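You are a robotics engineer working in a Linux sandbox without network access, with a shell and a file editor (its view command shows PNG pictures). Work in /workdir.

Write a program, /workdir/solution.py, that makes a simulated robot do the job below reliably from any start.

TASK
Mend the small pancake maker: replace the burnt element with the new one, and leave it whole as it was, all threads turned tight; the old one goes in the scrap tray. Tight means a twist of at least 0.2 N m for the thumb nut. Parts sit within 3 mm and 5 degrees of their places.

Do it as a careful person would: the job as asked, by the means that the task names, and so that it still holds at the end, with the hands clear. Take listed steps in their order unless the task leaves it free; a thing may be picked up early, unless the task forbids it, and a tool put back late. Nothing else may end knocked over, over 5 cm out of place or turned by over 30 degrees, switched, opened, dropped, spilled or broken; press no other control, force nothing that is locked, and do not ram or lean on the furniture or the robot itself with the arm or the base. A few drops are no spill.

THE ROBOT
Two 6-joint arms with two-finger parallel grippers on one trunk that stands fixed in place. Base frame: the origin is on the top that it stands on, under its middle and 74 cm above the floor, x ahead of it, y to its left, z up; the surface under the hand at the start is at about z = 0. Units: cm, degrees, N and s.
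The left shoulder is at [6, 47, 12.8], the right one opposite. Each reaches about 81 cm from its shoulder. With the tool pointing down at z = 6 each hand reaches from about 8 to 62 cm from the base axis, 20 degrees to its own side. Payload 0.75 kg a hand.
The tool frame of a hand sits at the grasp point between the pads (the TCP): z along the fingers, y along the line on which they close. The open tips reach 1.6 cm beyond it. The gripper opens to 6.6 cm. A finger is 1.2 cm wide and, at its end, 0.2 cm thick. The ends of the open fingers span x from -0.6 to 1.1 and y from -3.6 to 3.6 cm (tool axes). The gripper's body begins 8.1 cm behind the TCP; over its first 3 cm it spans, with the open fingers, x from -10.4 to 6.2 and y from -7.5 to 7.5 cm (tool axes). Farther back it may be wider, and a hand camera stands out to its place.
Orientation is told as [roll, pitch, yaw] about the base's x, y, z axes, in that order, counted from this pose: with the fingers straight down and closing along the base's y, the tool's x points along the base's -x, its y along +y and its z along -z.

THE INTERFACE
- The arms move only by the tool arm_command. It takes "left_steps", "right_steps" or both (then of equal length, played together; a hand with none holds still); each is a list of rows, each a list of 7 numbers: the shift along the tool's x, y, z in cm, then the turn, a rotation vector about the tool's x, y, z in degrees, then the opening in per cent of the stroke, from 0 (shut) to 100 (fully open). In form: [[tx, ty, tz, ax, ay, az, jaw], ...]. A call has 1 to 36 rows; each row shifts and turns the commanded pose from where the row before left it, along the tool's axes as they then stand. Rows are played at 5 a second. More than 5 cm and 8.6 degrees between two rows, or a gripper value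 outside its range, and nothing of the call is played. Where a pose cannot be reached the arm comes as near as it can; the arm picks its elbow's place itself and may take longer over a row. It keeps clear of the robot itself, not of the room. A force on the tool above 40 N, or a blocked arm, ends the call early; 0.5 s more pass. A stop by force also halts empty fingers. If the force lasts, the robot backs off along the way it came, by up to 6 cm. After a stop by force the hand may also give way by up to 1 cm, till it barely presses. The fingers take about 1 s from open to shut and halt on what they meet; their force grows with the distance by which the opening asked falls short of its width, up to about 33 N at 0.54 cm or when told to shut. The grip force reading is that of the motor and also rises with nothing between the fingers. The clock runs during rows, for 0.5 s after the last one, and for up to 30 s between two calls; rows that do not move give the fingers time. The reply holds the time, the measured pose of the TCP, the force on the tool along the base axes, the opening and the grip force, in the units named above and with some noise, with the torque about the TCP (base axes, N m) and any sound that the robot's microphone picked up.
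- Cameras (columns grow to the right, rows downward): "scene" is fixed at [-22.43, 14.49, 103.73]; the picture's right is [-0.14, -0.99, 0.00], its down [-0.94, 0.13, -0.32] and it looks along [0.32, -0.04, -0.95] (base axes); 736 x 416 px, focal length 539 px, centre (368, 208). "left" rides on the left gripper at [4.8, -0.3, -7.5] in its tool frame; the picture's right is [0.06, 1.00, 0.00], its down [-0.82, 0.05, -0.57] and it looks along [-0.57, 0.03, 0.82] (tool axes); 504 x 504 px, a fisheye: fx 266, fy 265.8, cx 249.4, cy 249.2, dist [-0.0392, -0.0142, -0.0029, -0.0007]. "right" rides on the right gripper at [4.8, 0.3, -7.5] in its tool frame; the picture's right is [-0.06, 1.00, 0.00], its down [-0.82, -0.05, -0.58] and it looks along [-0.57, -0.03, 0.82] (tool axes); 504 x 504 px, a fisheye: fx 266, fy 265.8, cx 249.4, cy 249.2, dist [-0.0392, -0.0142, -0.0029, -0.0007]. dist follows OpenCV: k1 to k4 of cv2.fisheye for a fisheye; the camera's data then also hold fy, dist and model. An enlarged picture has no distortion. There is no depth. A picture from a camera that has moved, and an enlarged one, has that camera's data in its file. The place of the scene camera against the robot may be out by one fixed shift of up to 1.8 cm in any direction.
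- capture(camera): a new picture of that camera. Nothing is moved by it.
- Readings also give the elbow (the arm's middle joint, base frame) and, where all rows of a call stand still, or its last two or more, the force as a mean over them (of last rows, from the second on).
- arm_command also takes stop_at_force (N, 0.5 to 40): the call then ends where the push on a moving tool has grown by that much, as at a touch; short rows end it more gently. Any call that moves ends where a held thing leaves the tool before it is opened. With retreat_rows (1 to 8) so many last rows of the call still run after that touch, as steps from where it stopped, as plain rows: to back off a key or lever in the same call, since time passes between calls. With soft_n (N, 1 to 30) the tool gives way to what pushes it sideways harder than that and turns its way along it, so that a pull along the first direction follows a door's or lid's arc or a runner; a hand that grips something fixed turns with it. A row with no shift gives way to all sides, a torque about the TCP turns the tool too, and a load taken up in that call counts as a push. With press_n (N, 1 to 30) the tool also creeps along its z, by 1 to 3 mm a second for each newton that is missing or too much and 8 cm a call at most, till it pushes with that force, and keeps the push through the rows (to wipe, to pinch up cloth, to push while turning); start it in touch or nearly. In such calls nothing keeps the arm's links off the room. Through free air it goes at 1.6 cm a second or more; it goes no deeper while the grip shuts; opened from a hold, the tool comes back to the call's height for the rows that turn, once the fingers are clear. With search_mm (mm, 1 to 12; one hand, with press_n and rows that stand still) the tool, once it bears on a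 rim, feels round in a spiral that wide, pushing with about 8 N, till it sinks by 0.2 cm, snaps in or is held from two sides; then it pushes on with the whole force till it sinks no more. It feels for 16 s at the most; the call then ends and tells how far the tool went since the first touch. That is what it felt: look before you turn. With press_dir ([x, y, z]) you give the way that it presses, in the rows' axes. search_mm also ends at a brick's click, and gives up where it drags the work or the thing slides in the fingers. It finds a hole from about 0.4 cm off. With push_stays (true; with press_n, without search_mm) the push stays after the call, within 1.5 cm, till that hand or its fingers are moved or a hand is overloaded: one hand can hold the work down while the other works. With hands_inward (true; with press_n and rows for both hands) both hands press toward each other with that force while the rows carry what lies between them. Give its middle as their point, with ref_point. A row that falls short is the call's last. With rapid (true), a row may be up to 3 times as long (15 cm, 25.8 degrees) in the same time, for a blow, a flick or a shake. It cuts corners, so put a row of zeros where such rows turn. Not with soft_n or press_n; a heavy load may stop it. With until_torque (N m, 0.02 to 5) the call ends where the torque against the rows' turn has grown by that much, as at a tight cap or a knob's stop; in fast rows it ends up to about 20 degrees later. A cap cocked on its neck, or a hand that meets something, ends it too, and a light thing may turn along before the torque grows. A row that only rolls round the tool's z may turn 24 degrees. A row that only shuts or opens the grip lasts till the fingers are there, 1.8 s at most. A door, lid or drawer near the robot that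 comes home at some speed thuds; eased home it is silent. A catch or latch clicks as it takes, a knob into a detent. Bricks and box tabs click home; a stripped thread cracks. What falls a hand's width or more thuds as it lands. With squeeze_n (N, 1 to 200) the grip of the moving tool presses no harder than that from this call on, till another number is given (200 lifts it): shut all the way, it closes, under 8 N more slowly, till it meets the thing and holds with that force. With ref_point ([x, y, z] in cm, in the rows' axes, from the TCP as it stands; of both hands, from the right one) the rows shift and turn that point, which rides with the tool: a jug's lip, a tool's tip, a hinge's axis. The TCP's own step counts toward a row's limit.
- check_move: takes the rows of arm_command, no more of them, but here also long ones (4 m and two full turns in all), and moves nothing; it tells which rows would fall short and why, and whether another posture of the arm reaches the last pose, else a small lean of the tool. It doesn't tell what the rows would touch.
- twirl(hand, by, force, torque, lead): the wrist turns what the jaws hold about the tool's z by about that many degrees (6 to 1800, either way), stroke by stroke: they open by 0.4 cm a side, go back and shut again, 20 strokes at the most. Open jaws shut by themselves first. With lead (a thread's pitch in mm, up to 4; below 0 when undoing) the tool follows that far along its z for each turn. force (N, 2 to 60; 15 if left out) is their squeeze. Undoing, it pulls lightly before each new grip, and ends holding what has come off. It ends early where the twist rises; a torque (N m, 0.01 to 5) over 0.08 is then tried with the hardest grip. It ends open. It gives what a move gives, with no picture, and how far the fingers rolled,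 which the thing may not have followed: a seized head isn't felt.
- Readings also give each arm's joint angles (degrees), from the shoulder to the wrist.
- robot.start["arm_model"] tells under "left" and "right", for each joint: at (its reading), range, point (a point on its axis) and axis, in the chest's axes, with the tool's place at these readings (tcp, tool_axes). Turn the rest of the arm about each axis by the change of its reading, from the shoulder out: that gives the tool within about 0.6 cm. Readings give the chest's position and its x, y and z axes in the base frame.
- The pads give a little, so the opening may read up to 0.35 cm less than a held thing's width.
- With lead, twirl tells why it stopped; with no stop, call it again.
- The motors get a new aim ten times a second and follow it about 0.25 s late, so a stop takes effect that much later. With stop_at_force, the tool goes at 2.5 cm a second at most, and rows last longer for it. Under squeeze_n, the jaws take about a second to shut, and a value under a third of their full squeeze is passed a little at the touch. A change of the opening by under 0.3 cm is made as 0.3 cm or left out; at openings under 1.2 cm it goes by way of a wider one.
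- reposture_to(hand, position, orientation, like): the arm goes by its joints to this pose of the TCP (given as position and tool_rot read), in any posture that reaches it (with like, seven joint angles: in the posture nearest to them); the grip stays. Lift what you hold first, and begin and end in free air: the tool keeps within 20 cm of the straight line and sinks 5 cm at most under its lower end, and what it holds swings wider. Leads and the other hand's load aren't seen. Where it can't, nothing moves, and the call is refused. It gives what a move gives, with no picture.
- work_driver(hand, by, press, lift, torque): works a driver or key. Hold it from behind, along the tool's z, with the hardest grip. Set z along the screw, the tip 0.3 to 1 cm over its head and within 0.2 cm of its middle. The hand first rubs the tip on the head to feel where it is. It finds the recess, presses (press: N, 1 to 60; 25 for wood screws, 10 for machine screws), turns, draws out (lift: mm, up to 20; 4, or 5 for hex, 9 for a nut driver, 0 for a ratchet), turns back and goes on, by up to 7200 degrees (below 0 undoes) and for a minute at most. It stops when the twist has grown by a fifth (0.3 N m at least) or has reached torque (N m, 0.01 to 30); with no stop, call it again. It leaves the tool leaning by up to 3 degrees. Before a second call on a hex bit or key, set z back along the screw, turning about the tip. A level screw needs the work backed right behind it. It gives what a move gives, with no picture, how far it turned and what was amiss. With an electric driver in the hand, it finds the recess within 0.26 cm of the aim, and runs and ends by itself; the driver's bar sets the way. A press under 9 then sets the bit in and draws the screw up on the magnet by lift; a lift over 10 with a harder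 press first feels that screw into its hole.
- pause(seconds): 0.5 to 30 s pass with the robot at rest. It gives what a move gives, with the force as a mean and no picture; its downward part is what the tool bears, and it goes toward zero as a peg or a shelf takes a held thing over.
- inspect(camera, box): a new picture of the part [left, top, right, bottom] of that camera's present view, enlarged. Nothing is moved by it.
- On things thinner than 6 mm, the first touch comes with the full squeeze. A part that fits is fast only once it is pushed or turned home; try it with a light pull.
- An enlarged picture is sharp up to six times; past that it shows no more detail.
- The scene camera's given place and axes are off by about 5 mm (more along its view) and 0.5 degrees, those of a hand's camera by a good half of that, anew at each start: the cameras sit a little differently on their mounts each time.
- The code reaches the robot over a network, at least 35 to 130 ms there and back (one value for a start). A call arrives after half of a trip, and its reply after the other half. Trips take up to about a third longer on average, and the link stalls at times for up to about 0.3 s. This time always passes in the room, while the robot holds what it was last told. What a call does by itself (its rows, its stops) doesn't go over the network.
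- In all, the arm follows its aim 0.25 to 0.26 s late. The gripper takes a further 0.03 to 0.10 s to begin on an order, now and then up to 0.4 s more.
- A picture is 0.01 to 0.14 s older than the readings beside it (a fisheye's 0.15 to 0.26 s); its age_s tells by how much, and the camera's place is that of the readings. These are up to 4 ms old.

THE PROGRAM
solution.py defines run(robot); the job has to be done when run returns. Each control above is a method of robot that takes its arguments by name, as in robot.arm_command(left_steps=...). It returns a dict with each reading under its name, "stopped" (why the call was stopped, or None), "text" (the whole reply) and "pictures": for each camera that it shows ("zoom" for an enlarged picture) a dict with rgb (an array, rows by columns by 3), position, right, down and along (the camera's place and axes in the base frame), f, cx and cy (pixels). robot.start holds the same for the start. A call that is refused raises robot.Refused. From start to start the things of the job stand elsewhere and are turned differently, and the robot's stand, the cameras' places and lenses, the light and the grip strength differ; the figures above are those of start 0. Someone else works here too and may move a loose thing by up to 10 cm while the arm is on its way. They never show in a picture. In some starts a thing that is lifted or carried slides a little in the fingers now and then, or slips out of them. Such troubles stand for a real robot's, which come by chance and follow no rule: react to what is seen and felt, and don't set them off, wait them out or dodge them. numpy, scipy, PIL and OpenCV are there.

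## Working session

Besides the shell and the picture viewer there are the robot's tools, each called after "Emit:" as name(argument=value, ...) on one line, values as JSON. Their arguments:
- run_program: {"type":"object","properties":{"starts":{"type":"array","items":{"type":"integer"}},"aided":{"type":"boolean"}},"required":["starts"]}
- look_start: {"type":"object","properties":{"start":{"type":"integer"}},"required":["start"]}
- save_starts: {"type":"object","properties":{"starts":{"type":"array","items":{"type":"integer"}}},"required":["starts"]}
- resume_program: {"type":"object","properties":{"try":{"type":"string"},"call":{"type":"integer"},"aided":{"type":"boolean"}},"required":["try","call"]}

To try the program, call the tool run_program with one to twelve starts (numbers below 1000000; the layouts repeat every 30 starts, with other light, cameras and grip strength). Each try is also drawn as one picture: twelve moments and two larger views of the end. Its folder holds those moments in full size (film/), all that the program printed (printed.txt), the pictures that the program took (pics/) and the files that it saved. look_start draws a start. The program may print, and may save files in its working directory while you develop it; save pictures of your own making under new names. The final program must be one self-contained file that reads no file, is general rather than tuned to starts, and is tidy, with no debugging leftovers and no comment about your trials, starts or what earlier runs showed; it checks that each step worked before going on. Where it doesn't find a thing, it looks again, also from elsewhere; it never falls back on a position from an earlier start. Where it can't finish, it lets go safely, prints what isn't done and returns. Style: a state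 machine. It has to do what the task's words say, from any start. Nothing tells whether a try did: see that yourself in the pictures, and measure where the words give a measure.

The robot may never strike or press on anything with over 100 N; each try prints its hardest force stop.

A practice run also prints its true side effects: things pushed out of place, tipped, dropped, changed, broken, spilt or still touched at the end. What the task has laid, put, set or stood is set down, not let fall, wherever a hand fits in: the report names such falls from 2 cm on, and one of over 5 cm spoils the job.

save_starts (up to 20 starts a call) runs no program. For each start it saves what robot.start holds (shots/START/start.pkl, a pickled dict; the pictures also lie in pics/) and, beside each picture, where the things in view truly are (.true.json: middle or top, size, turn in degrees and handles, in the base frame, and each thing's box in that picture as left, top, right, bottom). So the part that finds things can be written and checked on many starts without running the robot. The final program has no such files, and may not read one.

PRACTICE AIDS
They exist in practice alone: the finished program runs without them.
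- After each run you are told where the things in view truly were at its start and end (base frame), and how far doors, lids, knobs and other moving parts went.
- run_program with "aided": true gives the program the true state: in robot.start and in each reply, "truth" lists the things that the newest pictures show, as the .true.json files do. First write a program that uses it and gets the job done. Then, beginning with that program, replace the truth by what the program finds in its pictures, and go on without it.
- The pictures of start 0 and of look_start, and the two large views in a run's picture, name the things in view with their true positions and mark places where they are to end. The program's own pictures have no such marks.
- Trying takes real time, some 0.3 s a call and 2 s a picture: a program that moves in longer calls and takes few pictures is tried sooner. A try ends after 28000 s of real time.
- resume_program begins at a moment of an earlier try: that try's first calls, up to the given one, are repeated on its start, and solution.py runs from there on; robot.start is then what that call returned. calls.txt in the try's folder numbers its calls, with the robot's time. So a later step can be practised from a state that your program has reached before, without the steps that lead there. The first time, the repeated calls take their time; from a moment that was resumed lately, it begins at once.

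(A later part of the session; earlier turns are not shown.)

View /workdir/pics/scenes0.png

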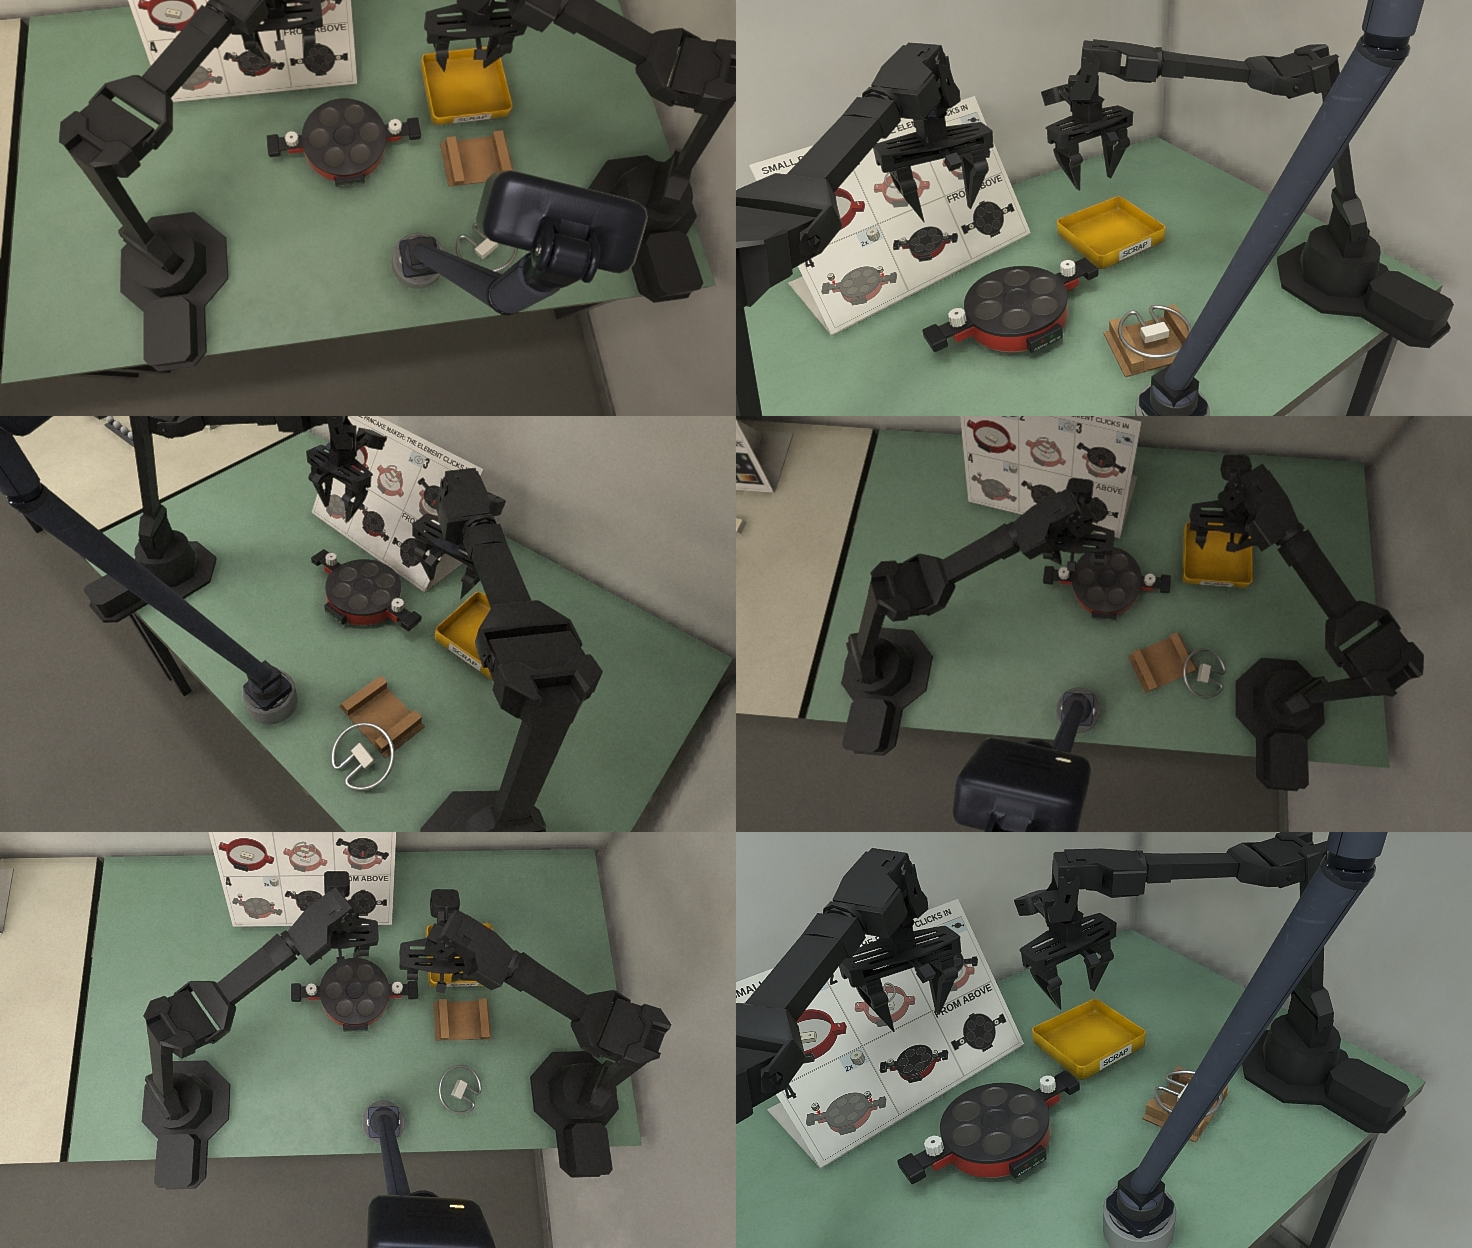

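View /workdir/pics/scenes1.png

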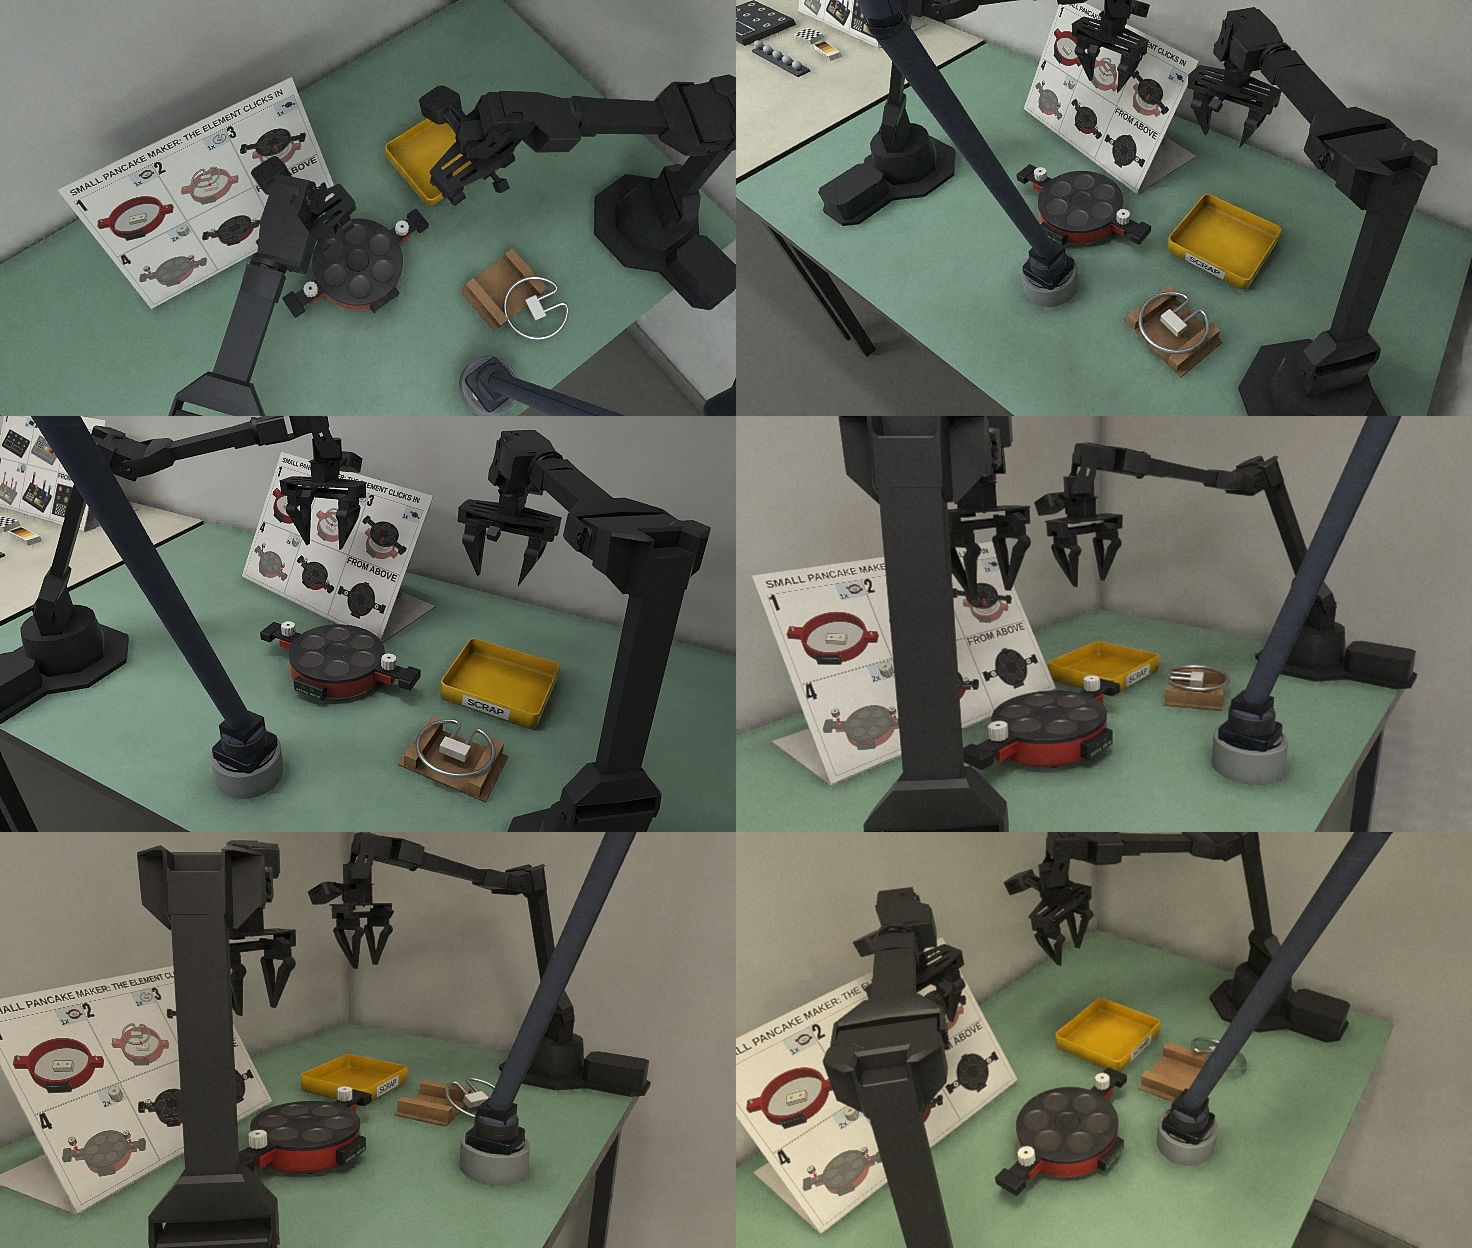

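View /workdir/pics/scenes3.png

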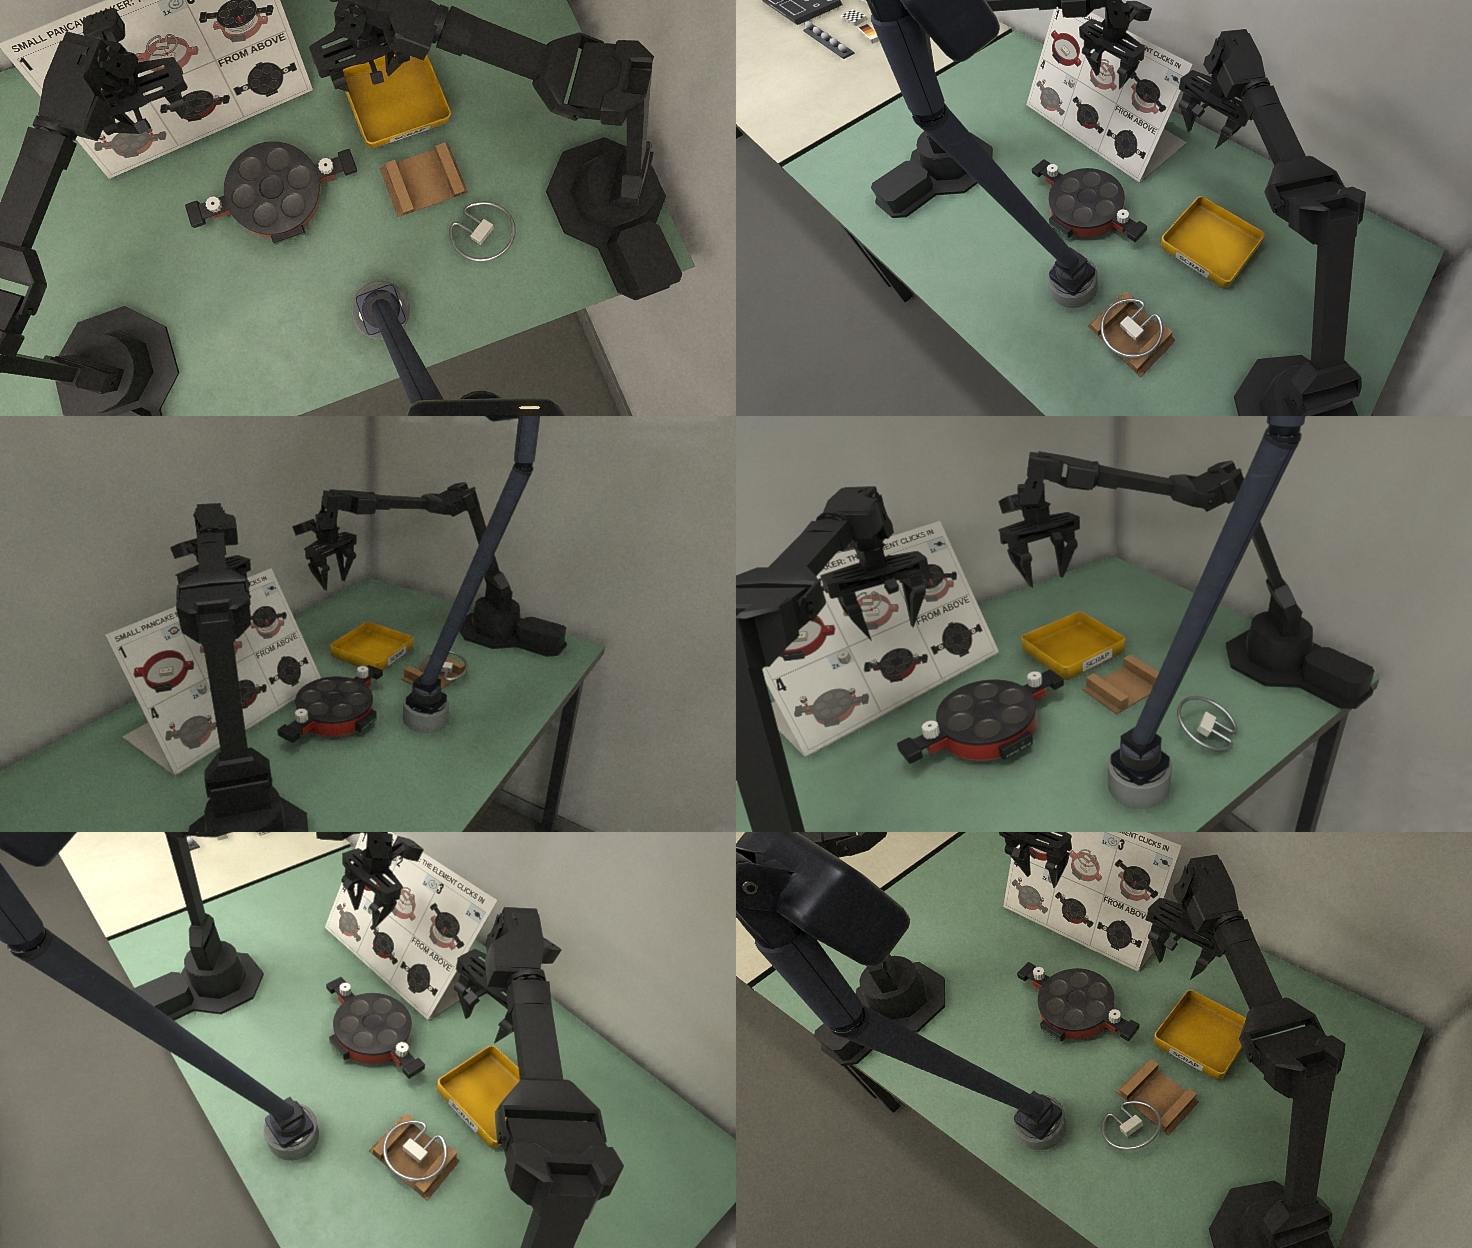

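```bash
cd /workdir; cat > solution.py <<'E'
import numpy as np, os, time
def run(robot):
    print(os.getcwd(), [m for m in dir(robot) if not m.startswith('_')])
    for box in ([55,70,335,310],[60,160,180,250],[160,120,260,220],[230,90,330,190],[120,230,220,310],[270,195,430,325],[450,240,580,345]):
        r=robot.inspect(camera='scene',box=box)
        z=r['pictures']['zoom']
        print(r['text'], {k:(v if k!='rgb' else v.shape) for k,v in z.items()})
    r=robot.inspect(camera='left',box=[100,0,400,250])
    z=r['pictures']['zoom']
    print(r['text'], {k:(v if k!='rgb' else v.shape) for k,v in z.items()})
    r=robot.arm_command(right_steps=[[0,0,-1,0,0,0,100]]*3)
    print(r['text'], list(r.keys()), list(r['pictures'].keys()))
    r=robot.capture(camera='right')
    print(r['text'], list(r.keys()), list(r['pictures'].keys()))
    print(robot.start.get('truth'))
E
```

```text
(no output)
```

Emit:
run_program(starts=[6], aided=true)

```text
start 6: the program ran to its end; ended at 2 s after 10 calls; force stops 0; side effects: none; picture: runs/004_start6/film.png
truly, at the start (base frame, cm): well plate middle [32.0, 6.0, 4.2], turned -90.0 degrees; new element middle [5.8, -16.4, 1.4], turned 167.0 degrees; thumb nut middle [32.0, 16.4, 6.0], turned -90.0 degrees; thumb nut middle [32.0, -4.4, 6.0], turned -90.0 degrees; scrap tray top [42.0, -21.5, 0.4], turned -90.0 degrees; small pancake maker middle [31.8, 6.0, 2.9], turned -90.0 degrees; leaflet middle [56.0, 21.3, 13.3], turned -95.0 degrees; card insert middle [12.1, -14.6, 1.4], turned -88.0 degrees; scrap tray middle [42.0, -21.5, 1.8], turned -90.0 degrees
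truly, at the end (base frame, cm): well plate middle [32.0, 6.0, 4.2], turned -90.0 degrees; new element middle [5.8, -16.4, 1.4], turned 167.0 degrees; thumb nut middle [32.0, 16.4, 6.0], turned -90.0 degrees; thumb nut middle [32.0, -4.4, 6.0], turned -90.0 degrees; scrap tray top [42.0, -21.5, 0.4], turned -90.0 degrees; small pancake maker middle [31.8, 6.0, 2.9], turned -90.0 degrees; leaflet middle [56.0, 21.3, 13.3], turned -95.0 degrees; card insert middle [12.1, -14.6, 1.4], turned -88.0 degrees; scrap tray middle [42.0, -21.5, 1.8], turned -90.0 degrees
'down': array([0.8236, 0.0371, 0.5661]), 'along': array([ 0.5647,  0.0415, -0.8243]), 'f': 117.5, 'cx': 251.8, 'cy': 251.8, 'age_s': 0.203, 'rgb': (504, 504, 3)}
t: 2.2
left_position: [32.77, 12.91, 22.15]
left_tool_rot: [0.7, 0.7, -0.3]
left_ft_force: [-0.5, 0.0, -0.2]
left_moment: [-0.02, -0.05, 0.0]
left_opening: 6.6
left_grip_force: 0.1
left_joint angles: [51.8, 15.6, 0.0, 70.6, 0.1, 94.9, 51.5]
left_elbow: [14.5, 36.2, 40.11]
right_position: [26.13, -12.21, 31.01]
right_tool_rot: [-0.5, 0.3, 0.3]
right_ft_force: [-1.2, -2.7, -3.3]
right_moment: [0.06, -0.06, 0.01]
right_opening: 6.6
right_grip_force: 0.0
right_joint angles: [59.9, 12.2, 0.0, 58.1, 0.1, 110.3, 59.6]
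right_elbow: [12.09, -36.49, 40.91]
right joints allow a turn about the tool's z of: [110.0, -230.0]
chest position: [-0.0, 0.01, 12.8]
chest axes: [[1.0, 0.0, 0.0], [0.0, 1.0, 0.0], [0.0, 0.0, 1.0]] ['stopped', 'text', 't', 'left_position', 'left_tool_rot', 'left_ft_force', 'left_moment', 'left_opening', 'left_grip_force', 'left_joint angles', 'left_elbow', 'right_position', 'right_tool_rot', 'right_ft_force', 'right_moment', 'right_opening', 'right_grip_force', 'right_joint angles', 'right_elbow', "right joints allow a turn about the tool's z of", 'chest position', 'chest axes', 'truth', 'pictures'] []
taken ['stopped', 'text', 'taken', 'truth', 'pictures'] ['right']
[{'name': 'well plate', 'centre': [32.0, 6.0, 4.2], 'size': [31.2, 17.2, 1.8], 'yaw': -90.0, 'tilt': 0, 'foot_top_z': [3.3, 5.1]}, {'name': 'new element', 'centre': [5.8, -16.4, 1.4], 'size': [12.2, 11.7, 2.9], 'yaw': 167.0, 'tilt': 17, 'foot_top_z': [-2.0, 4.9]}, {'name': 'thumb nut', 'centre': [32.0, 16.4, 6.0], 'size': [2.6, 2.6, 2.2], 'yaw': -90.0, 'tilt': 0, 'foot_top_z': [4.9, 7.1]}, {'name': 'thumb nut', 'centre': [32.0, -4.4, 6.0], 'size': [2.6, 2.6, 2.2], 'yaw': -90.0, 'tilt': 0, 'foot_top_z': [4.9, 7.1]}, {'name': 'scrap tray', 'top': [42.0, -21.5, 0.4], 'size': [16.0, 15.0], 'yaw': -90.0}, {'name': 'small pancake maker', 'centre': [31.8, 6.0, 2.9], 'size': [23.4, 18.8, 5.8], 'yaw': -90.0, 'tilt': 0, 'foot_top_z': [0.0, 5.8]}, {'name': 'leaflet', 'centre': [56.0, 21.3, 13.3], 'size': [42.0, 19.3, 26.5], 'yaw': -95.0, 'tilt': 0, 'foot_top_z': [0.0, 26.5]}, {'name': 'card insert', 'centre': [12.1, -14.6, 1.4], 'size': [14.0, 10.0, 2.7], 'yaw': -88.0, 'tilt': 0, 'foot_top_z': [0.0, 2.7]}, {'name': 'scrap tray', 'centre': [42.0, -21.5, 1.8], 'size': [17.0, 16.0, 3.5], 'yaw': -90.0, 'tilt': 0, 'foot_top_z':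 [0.0, 3.5]}]
```

```bash
cd /workdir; ls -R runs/004_start6; cat runs/004_start6/printed.txt | head -30; cat runs/004_start6/calls.txt
```

```text
runs/004_start6:
calls.txt
film
film.png
pics
printed.txt
solution.py

runs/004_start6/film:
00_0s.png
01_0s.png
02_0s.png
03_0s.png
04_0s.png
05_0s.png
06_2s.png
07_2s.png
08_2s.png
09_2s.png
10_2s.png
11_2s.png

runs/004_start6/pics:
000_left.json
000_left.png
000_right.json
000_right.png
000_scene.json
000_scene.png
001_zoom.json
001_zoom.png
002_zoom.json
002_zoom.png
003_zoom.json
003_zoom.png
004_zoom.json
004_zoom.png
005_zoom.json
005_zoom.png
006_zoom.json
006_zoom.png
007_zoom.json
007_zoom.png
008_zoom.json
008_zoom.png
010_right.json
010_right.png
/workdir/runs/004_start6 ['Refused', 'start']
1.73 times; it has an f, cx and cy of its own {'position': array([  3.14,  23.65, 106.99]), 'right': array([-0.573 , -0.8196,  0.    ]), 'down': array([-0.752 ,  0.5257, -0.3977]), 'along': array([ 0.3259, -0.2279, -0.9175]), 'f': 990.6, 'cx': 637.9, 'cy': 239.2, 'age_s': 0.017, 'rgb': (416, 736, 3)}
4.62 times; it has an f, cx and cy of its own {'position': array([  3.14,  23.65, 106.99]), 'right': array([-0.573 , -0.8196,  0.    ]), 'down': array([-0.752 ,  0.5257, -0.3977]), 'along': array([ 0.3259, -0.2279, -0.9175]), 'f': 2641.5, 'cx': 1514.3, 'cy': 221.9, 'age_s': 0.046, 'rgb': (416, 736, 3)}
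4.16 times; it has an f, cx and cy of its own {'position': array([  3.14,  23.65, 106.99]), 'right': array([-0.573 , -0.8196,  0.    ]), 'down': array([-0.752 ,  0.5257, -0.3977]), 'along': array([ 0.3259, -0.2279, -0.9175]), 'f': 2377.3, 'cx': 1025.3, 'cy': 366.1, 'age_s': 0.032, 'rgb': (416, 736, 3)}
4.16 times; it has an f, cx and cy of its own {'position': array([  3.14,  23.65, 106.99]), 'right': array([-0.573 , -0.8196,  0.    ]), 'down': array([-0.752 ,  0.5257, -0.3977]), 'along': array([ 0.3259, -0.2279, -0.9175]), 'f': 2377.3, 'cx': 734.1, 'cy': 490.9, 'age_s': 0.048, 'rgb': (416, 736, 3)}
5.20 times; it has an f, cx and cy of its own {'position': array([  3.14,  23.65, 106.99]), 'right': array([-0.573 , -0.8196,  0.    ]), 'down': array([-0.752 ,  0.5257, -0.3977]), 'along': array([ 0.3259, -0.2279, -0.9175]), 'f': 2971.7, 'cx': 1397.6, 'cy': -114.4, 'age_s': 0.025, 'rgb': (416, 736, 3)}
3.20 times; it has an f, cx and cy of its own {'position': array([  3.14,  23.65, 106.99]), 'right': array([-0.573 , -0.8196,  0.    ]), 'down': array([-0.752 ,  0.5257, -0.3977]), 'along': array([ 0.3259, -0.2279, -0.9175]), 'f': 1828.7, 'cx': 425.6, 'cy': 41.6, 'age_s': 0.021, 'rgb': (416, 736, 3)}
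3.96 times; it has an f, cx and cy of its own {'position': array([  3.14,  23.65, 106.99]), 'right': array([-0.573 , -0.8196,  0.    ]), 'down': array([-0.752 ,  0.5257, -0.3977]), 'along': array([ 0.3259, -0.2279, -0.9175]), 'f': 2264.1, 'cx': -214.4, 'cy': -126.8, 'age_s': 0.017, 'rgb': (416, 736, 3)}
0.44 times; it has an f, cx and cy of its own {'position': array([28.1 , 12.66, 29.69]), 'right': array([-0.0541,  0.9984,  0.0132]), 'down': array([0.8236, 0.0371, 0.5661]), 'along': array([ 0.5647,  0.0415, -0.8243]), 'f': 117.5, 'cx': 251.8, 'cy': 251.8, 'age_s': 0.203, 'rgb': (504, 504, 3)}
t: 2.2
left_position: [32.77, 12.91, 22.15]
left_tool_rot: [0.7, 0.7, -0.3]
left_ft_force: [-0.5, 0.0, -0.2]
left_moment: [-0.02, -0.05, 0.0]
left_opening: 6.6
left_grip_force: 0.1
left_joint angles: [51.8, 15.6, 0.0, 70.6, 0.1, 94.9, 51.5]
left_elbow: [14.5, 36.2, 40.11]
right_position: [26.13, -12.21, 31.01]
right_tool_rot: [-0.5, 0.3, 0.3]
right_ft_force: [-1.2, -2.7, -3.3]
right_moment: [0.06, -0.06, 0.01]
right_opening: 6.6
right_grip_force: 0.0
right_joint angles: [59.9, 12.2, 0.0, 58.1, 0.1, 110.3, 59.6]
right_elbow: [12.09, -36.49, 40.91]
right joints allow a turn about the tool's z of: [110.0, -230.0]
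chest position: [-0.0, 0.01, 12.8]
chest axes: [[1.0, 0.0, 0.0], [0.0, 1.0, 0.0], [0.0, 0.0, 1.0]] ['stopped', 'text', 't', 'left_position', 'left_tool_rot', 'left_ft_force', 'left_moment', 'left_opening', 'left_grip_force', 'left_joint angles', 'left_elbow', 'right_position', 'right_tool_rot', 'right_ft_force', 'right_moment', 'right_opening', 'right_grip_force', 'right_joint angles', 'right_elbow', "right joints allow a turn about the tool's z of", 'chest position', 'chest axes', 'truth', 'pictures'] []
taken ['stopped', 'text', 'taken', 'truth', 'pictures'] ['right']
1 0.1 s inspect
2 0.2 s inspect
3 0.3 s inspect
4 0.5 s inspect
5 0.6 s inspect
6 0.7 s inspect
7 0.9 s inspect
8 1.0 s inspect
9 2.2 s arm_command
10 2.4 s capture
```

```bash
cd /workdir; cat > mont.py <<'E'
import sys,cv2,numpy as np
def mont(files,out,cols=2,scale=1.0,label=True):
    ims=[]
    for f in files:
        im=cv2.imread(f) if isinstance(f,str) else f
        if scale!=1: im=cv2.resize(im,None,fx=scale,fy=scale,interpolation=cv2.INTER_AREA if scale<1 else cv2.INTER_CUBIC)
        if label and isinstance(f,str): cv2.putText(im,f.split('/')[-1][:-4],(4,14),0,0.5,(0,255,255),1)
        ims.append(im)
    h=max(i.shape[0] for i in ims); w=max(i.shape[1] for i in ims)
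    rows=(len(ims)+cols-1)//cols
    M=np.zeros((rows*h,cols*w,3),np.uint8)
    for k,i in enumerate(ims):
        M[k//cols*h:k//cols*h+i.shape[0],k%cols*w:k%cols*w+i.shape[1]]=i
    cv2.imwrite(out,M)
if __name__=='__main__':
    mont(sys.argv[4:],sys.argv[1],int(sys.argv[2]),float(sys.argv[3]))
E
python3 mont.py pics/m.png 2 1 runs/004_start6/pics/00[1-8]_zoom.png
```

```text
(no output)
```

View /workdir/pics/m.png

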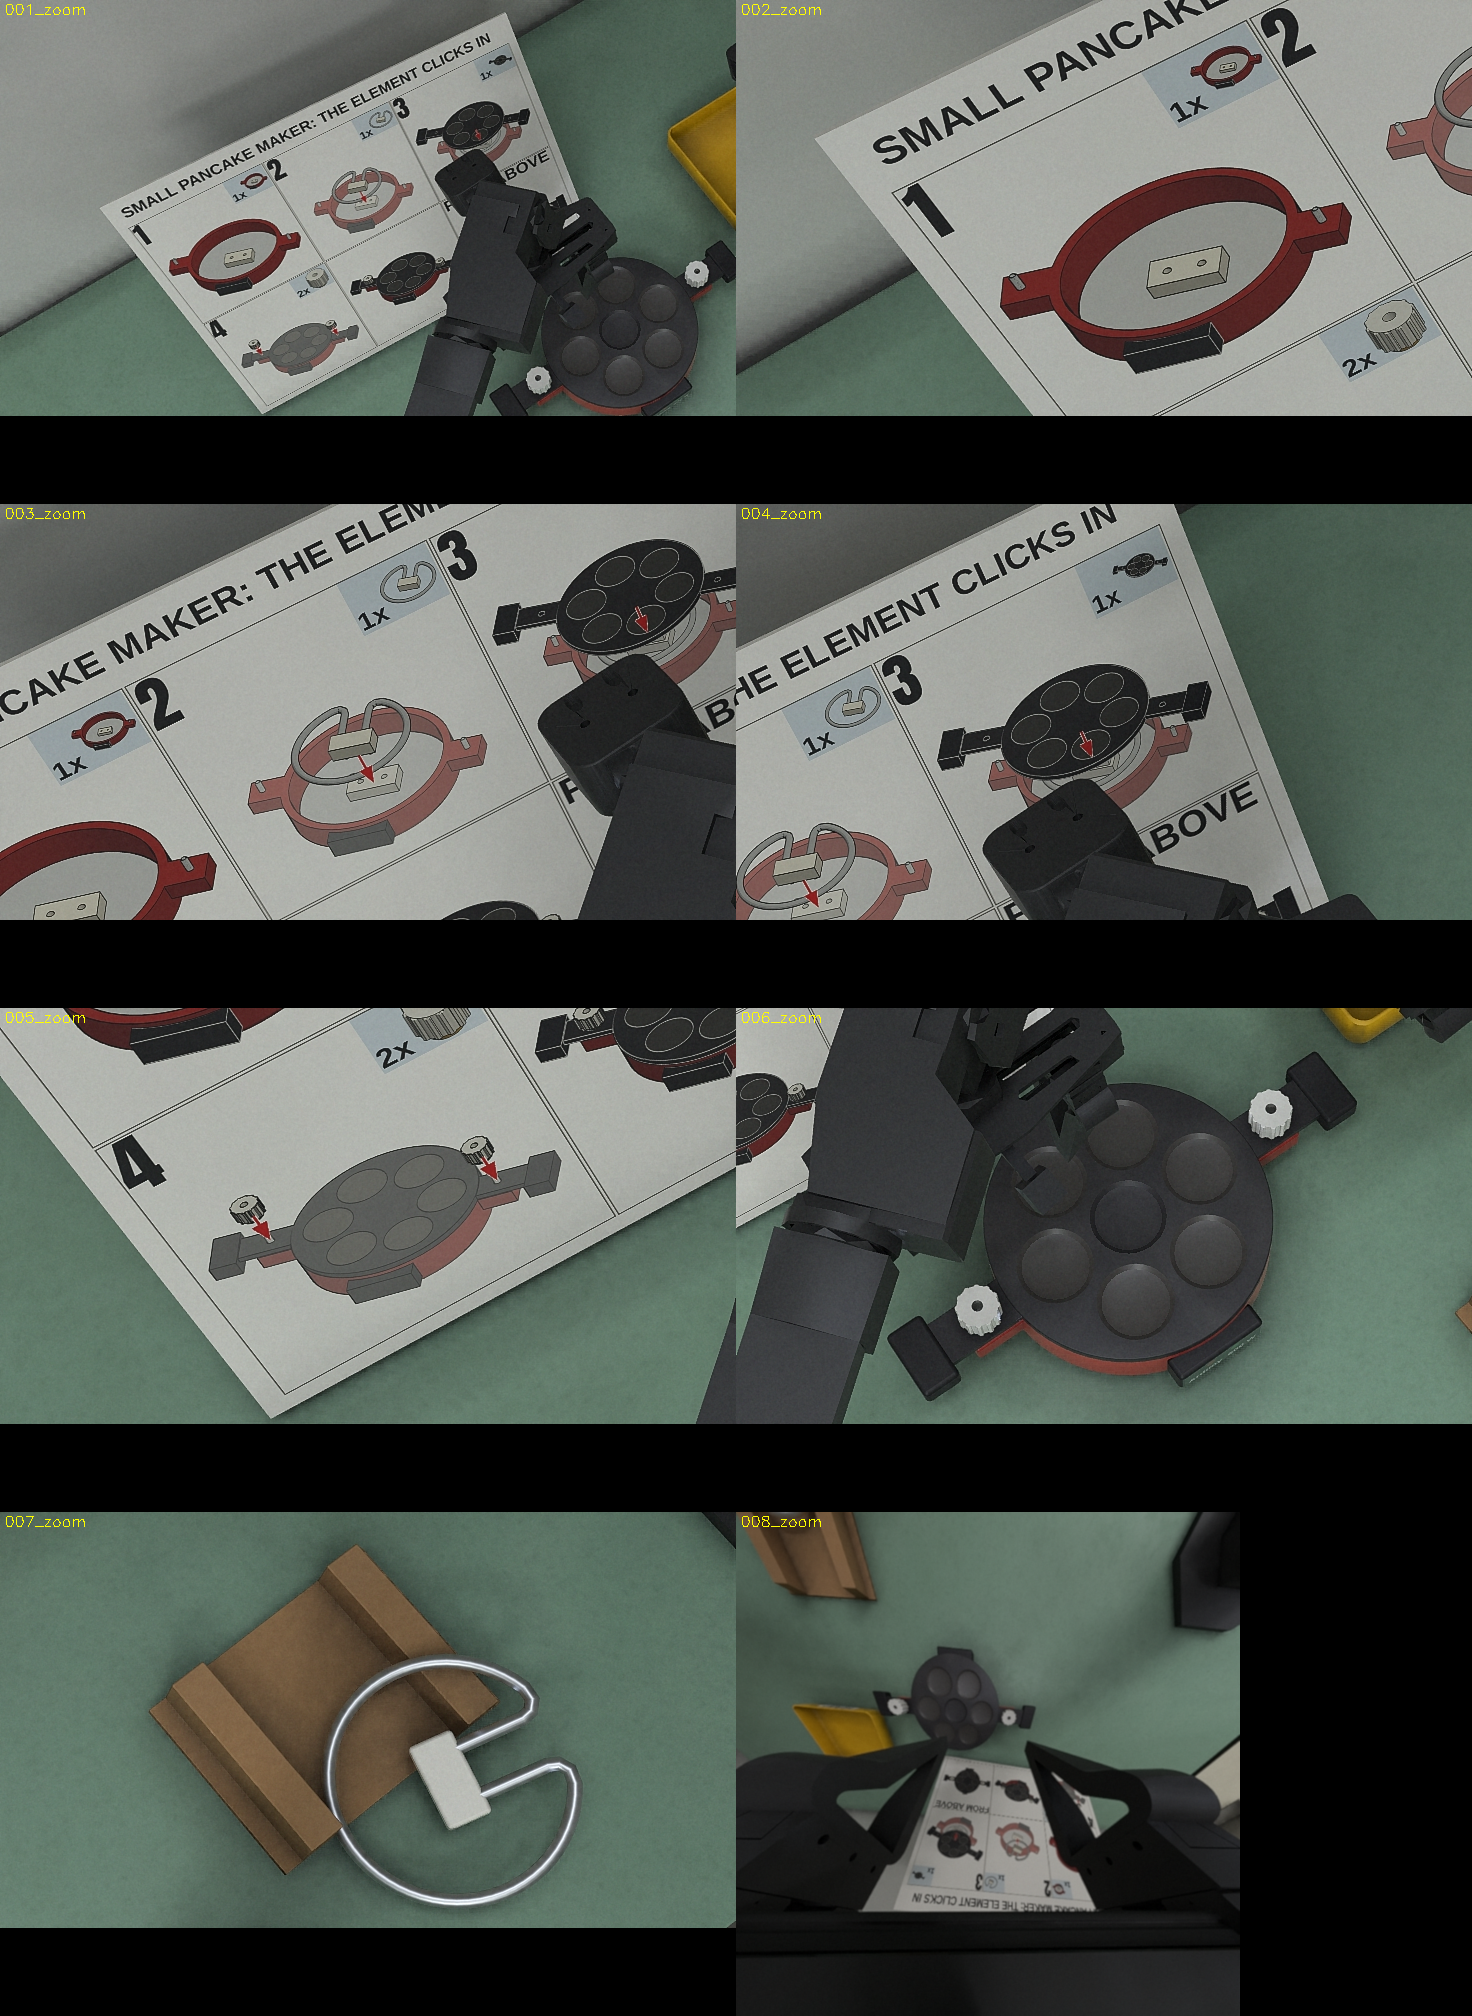

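```bash
mkdir -p /workdir/dev; cd /workdir; cat > dev/lib0.py <<'E'
import numpy as np, pickle, math
from scipy.spatial.transform import Rotation as Rot
np.set_printoptions(precision=2,suppress=True,linewidth=200)
R0=np.diag([-1.,1,-1])
def rpy(a): return Rot.from_euler('xyz',a,degrees=True).as_matrix()@R0
def to_rpy(R): return Rot.from_matrix(R@R0).as_euler('xyz',degrees=True)
class Dev:
    def __init__(s,robot):
        s.r=robot; s.last=robot.start; s.n=0; s.log=[]
        s.cmd={h:s.pose(h) for h in('left','right')}
        s.jaw={h:s.last[h+'_opening']/6.6*100 for h in('left','right')}
        s.jaw={h:min(100,v) for h,v in s.jaw.items()}
    def pose(s,h): return np.array(s.last[h+'_position'],float),rpy(s.last[h+'_tool_rot'])
    def call(s,name,show=None,**k):
        r=getattr(s.r,name)(**k); s.n+=1
        if 'left_position' in r: s.last=r
        s.log.append((s.n,name,k,r,{h:(c[0].copy(),c[1].copy()) for h,c in s.cmd.items()}))
        extra=[l for l in r['text'].split('\n') if not l.startswith(('left_','right_','chest','t:','left joints','right joints'))]
        for h in (show or []):
            print(f"#{s.n} {name} t={r.get('t')} {h} p{r[h+'_position']} r{r[h+'_tool_rot']} cmd{s.cmd[h][0]} {to_rpy(s.cmd[h][1])} F{r[h+'_ft_force']} M{r[h+'_moment']} op{r[h+'_opening']} g{r[h+'_grip_force']}", r['stopped'] or '',extra or '')
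        return r
    def rows(s,h,p,R,jaw,n):
        p0,Ra=s.cmd[h]; rv=Rot.from_matrix(Ra.T@R).as_rotvec(); out=[]
        for i in range(n):
            Ri=Ra@Rot.from_rotvec(rv*i/n).as_matrix()
            out.append([*map(float,Ri.T@(p-p0)/n),*map(float,np.degrees(rv)/n),float(jaw)])
        return out
    def need(s,h,p,R,step):
        p0,Ra=s.cmd[h]
        return max(1,math.ceil(np.linalg.norm(p-p0)/step),math.ceil(np.degrees(Rot.from_matrix(Ra.T@R).magnitude())/8))
    def go(s,h,p=None,R=None,jaw=None,step=3.,hold=0,**k):
        return s.go2({h:(p,R,jaw)},step,hold,**k)
    def go2(s,T,step=3.,hold=0,**k):
        T={h:(s.cmd[h][0] if p is None else np.array(p,float),s.cmd[h][1] if R is None else (rpy(R) if np.ndim(R)==1 else R),s.jaw[h] if j is None else j) for h,(p,R,j) in T.items()}
        n=max(s.need(h,p,R,step) for h,(p,R,j) in T.items())
        a={h+'_steps':s.rows(h,p,R,j,n)+[[0,0,0,0,0,0,float(j)]]*hold for h,(p,R,j) in T.items()}
        for h,(p,R,j) in T.items(): s.cmd[h]=(p,R); s.jaw[h]=j
        r=s.call('arm_command',show=list(T),**a,**k)
        if r['stopped']:
            for h in T: s.cmd[h]=s.pose(h)
        return r
    def sync(s,h): s.cmd[h]=s.pose(h)
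    def pic(s,c): return s.call('capture',camera=c)['pictures'][c]
    def zoom(s,c,box): return s.call('inspect',camera=c,box=[int(b) for b in box])['pictures']['zoom']
    def save(s): pickle.dump(s.log,open('log.pkl','wb'))
def thing(r,name): return [t for t in r['truth'] if t['name']==name and 'centre' in t]
E
cat > solution.py <<'E'
import sys; sys.path.insert(0,'/workdir/dev')
from lib0 import *
def run(robot):
    d=Dev(robot)
    for i in range(3): d.go('right',hold=2)
    print(robot.check_move(right_steps=[[0,0,5,0,0,0,100]])['text'])
    print(robot.check_move(right_steps=[[0,0,0,0,0,150,100]])['text'])
    d.go('left',[25,32,24],[0,0,0])
    d.go('right',[32,-4.4,22],[0,0,0],hold=2); d.pic('right')
    d.go('right',[32,6,20],hold=2); d.pic('right'); d.zoom('right',[150,80,350,280])
    d.go('right',[32,6,12],hold=2); d.pic('right')
    d.go('right',[32,-4.4,12],hold=2); d.pic('right'); d.zoom('right',[200,150,300,250])
    d.go('right',[32,-4.4,10],jaw=50,hold=4); d.pic('right');d.zoom('right',[180,150,320,290])
    d.go('right',jaw=0,hold=4); d.pic('right');d.zoom('right',[180,180,320,320])
    d.go('right',[32,-4.4,14],jaw=100,hold=4)
    d.go('right',[32,-4.4,14],[0,0,90],hold=2); d.pic('right')
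    d.go('right',[32,-10,10],[0,0,90],hold=2); d.pic('right'); d.zoom('right',[150,200,350,400])
    d.pic('scene')
    d.save()
E
```

```text
(no output)
```

Emit:
run_program(starts=[6], aided=true)

```text
start 6: the program ran to its end; ended at 25 s after 29 calls; force stops 0; side effects: none; picture: runs/005_start6/film.png
truly, at the start (base frame, cm): well plate middle [32.0, 6.0, 4.2], turned -90.0 degrees; new element middle [5.8, -16.4, 1.4], turned 167.0 degrees; thumb nut middle [32.0, 16.4, 6.0], turned -90.0 degrees; thumb nut middle [32.0, -4.4, 6.0], turned -90.0 degrees; scrap tray top [42.0, -21.5, 0.4], turned -90.0 degrees; small pancake maker middle [31.8, 6.0, 2.9], turned -90.0 degrees; leaflet middle [56.0, 21.3, 13.3], turned -95.0 degrees; card insert middle [12.1, -14.6, 1.4], turned -88.0 degrees; scrap tray middle [42.0, -21.5, 1.8], turned -90.0 degrees
truly, at the end (base frame, cm): well plate middle [32.0, 6.0, 4.2], turned -90.0 degrees; new element middle [5.8, -16.4, 1.4], turned 167.0 degrees; thumb nut middle [32.0, 16.4, 6.0], turned -90.0 degrees; thumb nut middle [32.0, -4.4, 6.0], turned -90.0 degrees; scrap tray top [42.0, -21.5, 0.4], turned -90.0 degrees; scrap tray middle [42.0, -21.5, 1.8], turned -90.0 degrees; card insert middle [12.1, -14.6, 1.4], turned -88.0 degrees; small pancake maker middle [31.8, 6.0, 2.9], turned -90.0 degrees; leaflet middle [56.0, 21.3, 13.3], turned -95.0 degrees
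#1 arm_command t=1.2 right p[26.2, -12.06, 27.91] r[-0.7, 0.4, 0.3] cmd[ 26.2  -12.06  27.91] [-0.7  0.4  0.3] F[0.0, 0.2, -0.8] M[0.04, -0.05, 0.01] op6.6 g0.0  
#2 arm_command t=2.4 right p[26.2, -12.06, 27.91] r[-0.7, 0.4, 0.3] cmd[ 26.2  -12.06  27.91] [-0.7  0.4  0.3] F[-0.7, 0.2, 0.7] M[0.09, -0.02, 0.0] op6.6 g0.0  
#3 arm_command t=3.6 right p[26.2, -12.07, 27.91] r[-0.7, 0.4, 0.3] cmd[ 26.2  -12.06  27.91] [-0.7  0.4  0.3] F[-0.3, 0.4, 0.2] M[0.04, -0.02, -0.02] op6.6 g0.0  
every row is in reach
right hand would fall short: row 1 (row 1: joint 6 at its end (1 is at the shoulder); short by 0.2 cm and 34.0 degrees; another posture of the arm reaches the last pose)
#4 arm_command t=5.9 left p[25.22, 31.86, 24.05] r[-0.4, -0.1, 0.1] cmd[25. 32. 24.] [0. 0. 0.] F[1.2, -2.3, 1.9] M[-0.06, -0.11, 0.0] op6.6 g0.0  
#5 arm_command t=7.8 right p[31.77, -4.39, 22.21] r[0.0, 0.0, 0.1] cmd[32.  -4.4 22. ] [0. 0. 0.] F[-1.7, -2.5, -1.1] M[-0.07, 0.07, -0.02] op6.6 g0.1  
#7 arm_command t=9.0 right p[32.01, -0.25, 21.69] r[0.7, -0.4, 0.4] cmd[32.  6. 20.] [0. 0. 0.] F[-1.8, -3.2, -0.7] M[0.08, -0.05, 0.01] op6.6 g0.0  ['right hand out of reach, approached as far as the arm can: row 2 (row 2: the arm is stretched; short by 1.2 cm and 0.0 degrees)']
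#10 arm_command t=11.0 right p[31.92, -0.3, 11.9] r[-1.3, 0.7, 0.4] cmd[32.  6. 12.] [0. 0. 0.] F[3.8, 5.6, -0.1] M[-0.1, 0.04, 0.01] op6.6 g0.0  
#12 arm_command t=12.9 right p[31.91, -10.65, 12.51] r[-0.7, 0.5, 0.0] cmd[32.  -4.4 12. ] [0. 0. 0.] F[3.8, 3.6, -0.4] M[-0.1, 0.05, -0.03] op6.6 g0.0  
#15 arm_command t=14.8 right p[31.91, -10.67, 11.29] r[0.0, -0.1, 0.0] cmd[32.  -4.4 10. ] [0. 0. 0.] F[1.3, 2.6, 1.0] M[-0.08, 0.03, -0.01] op3.3 g0.1  
#18 arm_command t=17.2 right p[31.9, -10.69, 11.27] r[0.0, 0.0, 0.0] cmd[32.  -4.4 10. ] [0. 0. 0.] F[-0.8, 0.8, 0.3] M[-0.05, -0.01, -0.01] op0.0 g26.4  
#21 arm_command t=19.3 right p[31.82, -10.83, 14.09] r[-0.9, 0.5, -0.1] cmd[32.  -4.4 14. ] [0. 0. 0.] F[-0.2, 1.1, -1.7] M[0.08, -0.06, 0.02] op6.56 g0.0  
#22 arm_command t=22.7 right p[31.86, -10.78, 14.49] r[0.6, 0.8, 89.8] cmd[32.  -4.4 14. ] [ 0.  0. 90.] F[0.4, 0.4, -1.9] M[0.04, -0.05, -0.01] op6.56 g0.0  
#24 arm_command t=24.4 right p[31.97, -16.25, 10.63] r[0.5, 0.6, 89.9] cmd[ 32. -10.  10.] [ 0.  0. 90.] F[2.4, 3.9, 0.2] M[-0.14, 0.03, -0.02] op6.56 g0.0
```

```bash
cd /workdir; ls runs/005_start6/pics/*.png; python3 mont.py pics/m.png 3 1 runs/005_start6/pics/0{06,08,09,11,13,14,16,17,19,20,23,25}_*.png; python3 mont.py pics/m2.png 3 1 runs/005_start6/pics/0{26,27}_*.png
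```

```text
runs/005_start6/pics/000_left.png
runs/005_start6/pics/000_right.png
runs/005_start6/pics/000_scene.png
runs/005_start6/pics/009_right.png
runs/005_start6/pics/011_right.png
runs/005_start6/pics/012_zoom.png
runs/005_start6/pics/015_right.png
runs/005_start6/pics/017_right.png
runs/005_start6/pics/018_zoom.png
runs/005_start6/pics/020_right.png
runs/005_start6/pics/021_zoom.png
runs/005_start6/pics/024_right.png
runs/005_start6/pics/025_zoom.png
runs/005_start6/pics/029_right.png
runs/005_start6/pics/031_right.png
runs/005_start6/pics/032_zoom.png
runs/005_start6/pics/033_scene.png[ WARN:0@0.011] global loadsave.cpp:275 findDecoder imread_('runs/005_start6/pics/006_*.png'): can't open/read file: check file path/integrity
[ WARN:0@0.011] global loadsave.cpp:275 findDecoder imread_('runs/005_start6/pics/008_*.png'): can't open/read file: check file path/integrity
[ WARN:0@0.033] global loadsave.cpp:275 findDecoder imread_('runs/005_start6/pics/013_*.png'): can't open/read file: check file path/integrity
[ WARN:0@0.033] global loadsave.cpp:275 findDecoder imread_('runs/005_start6/pics/014_*.png'): can't open/read file: check file path/integrity
[ WARN:0@0.033] global loadsave.cpp:275 findDecoder imread_('runs/005_start6/pics/016_*.png'): can't open/read file: check file path/integrity
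[ WARN:0@0.043] global loadsave.cpp:275 findDecoder imread_('runs/005_start6/pics/019_*.png'): can't open/read file: check file path/integrity
[ WARN:0@0.053] global loadsave.cpp:275 findDecoder imread_('runs/005_start6/pics/023_*.png'): can't open/read file: check file path/integrity
Traceback (most recent call last):
  File "/workdir/mont.py", line 16, in <module>
    mont(sys.argv[4:],sys.argv[1],int(sys.argv[2]),float(sys.argv[3]))
    ~~~~^^^^^^^^^^^^^^^^^^^^^^^^^^^^^^^^^^^^^^^^^^^^^^^^^^^^^^^^^^^^^^
  File "/workdir/mont.py", line 9, in mont
    h=max(i.shape[0] for i in ims); w=max(i.shape[1] for i in ims)
  File "/workdir/mont.py", line 9, in <genexpr>
    h=max(i.shape[0] for i in ims); w=max(i.shape[1] for i in ims)
          ^^^^^^^
AttributeError: 'NoneType' object has no attribute 'shape'
[ WARN:0@0.009] global loadsave.cpp:275 findDecoder imread_('runs/005_start6/pics/026_*.png'): can't open/read file: check file path/integrity
[ WARN:0@0.009] global loadsave.cpp:275 findDecoder imread_('runs/005_start6/pics/027_*.png'): can't open/read file: check file path/integrity
Traceback (most recent call last):
  File "/workdir/mont.py", line 16, in <module>
    mont(sys.argv[4:],sys.argv[1],int(sys.argv[2]),float(sys.argv[3]))
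    ~~~~^^^^^^^^^^^^^^^^^^^^^^^^^^^^^^^^^^^^^^^^^^^^^^^^^^^^^^^^^^^^^^
  File "/workdir/mont.py", line 9, in mont
    h=max(i.shape[0] for i in ims); w=max(i.shape[1] for i in ims)
  File "/workdir/mont.py", line 9, in <genexpr>
    h=max(i.shape[0] for i in ims); w=max(i.shape[1] for i in ims)
          ^^^^^^^
AttributeError: 'NoneType' object has no attribute 'shape'
```

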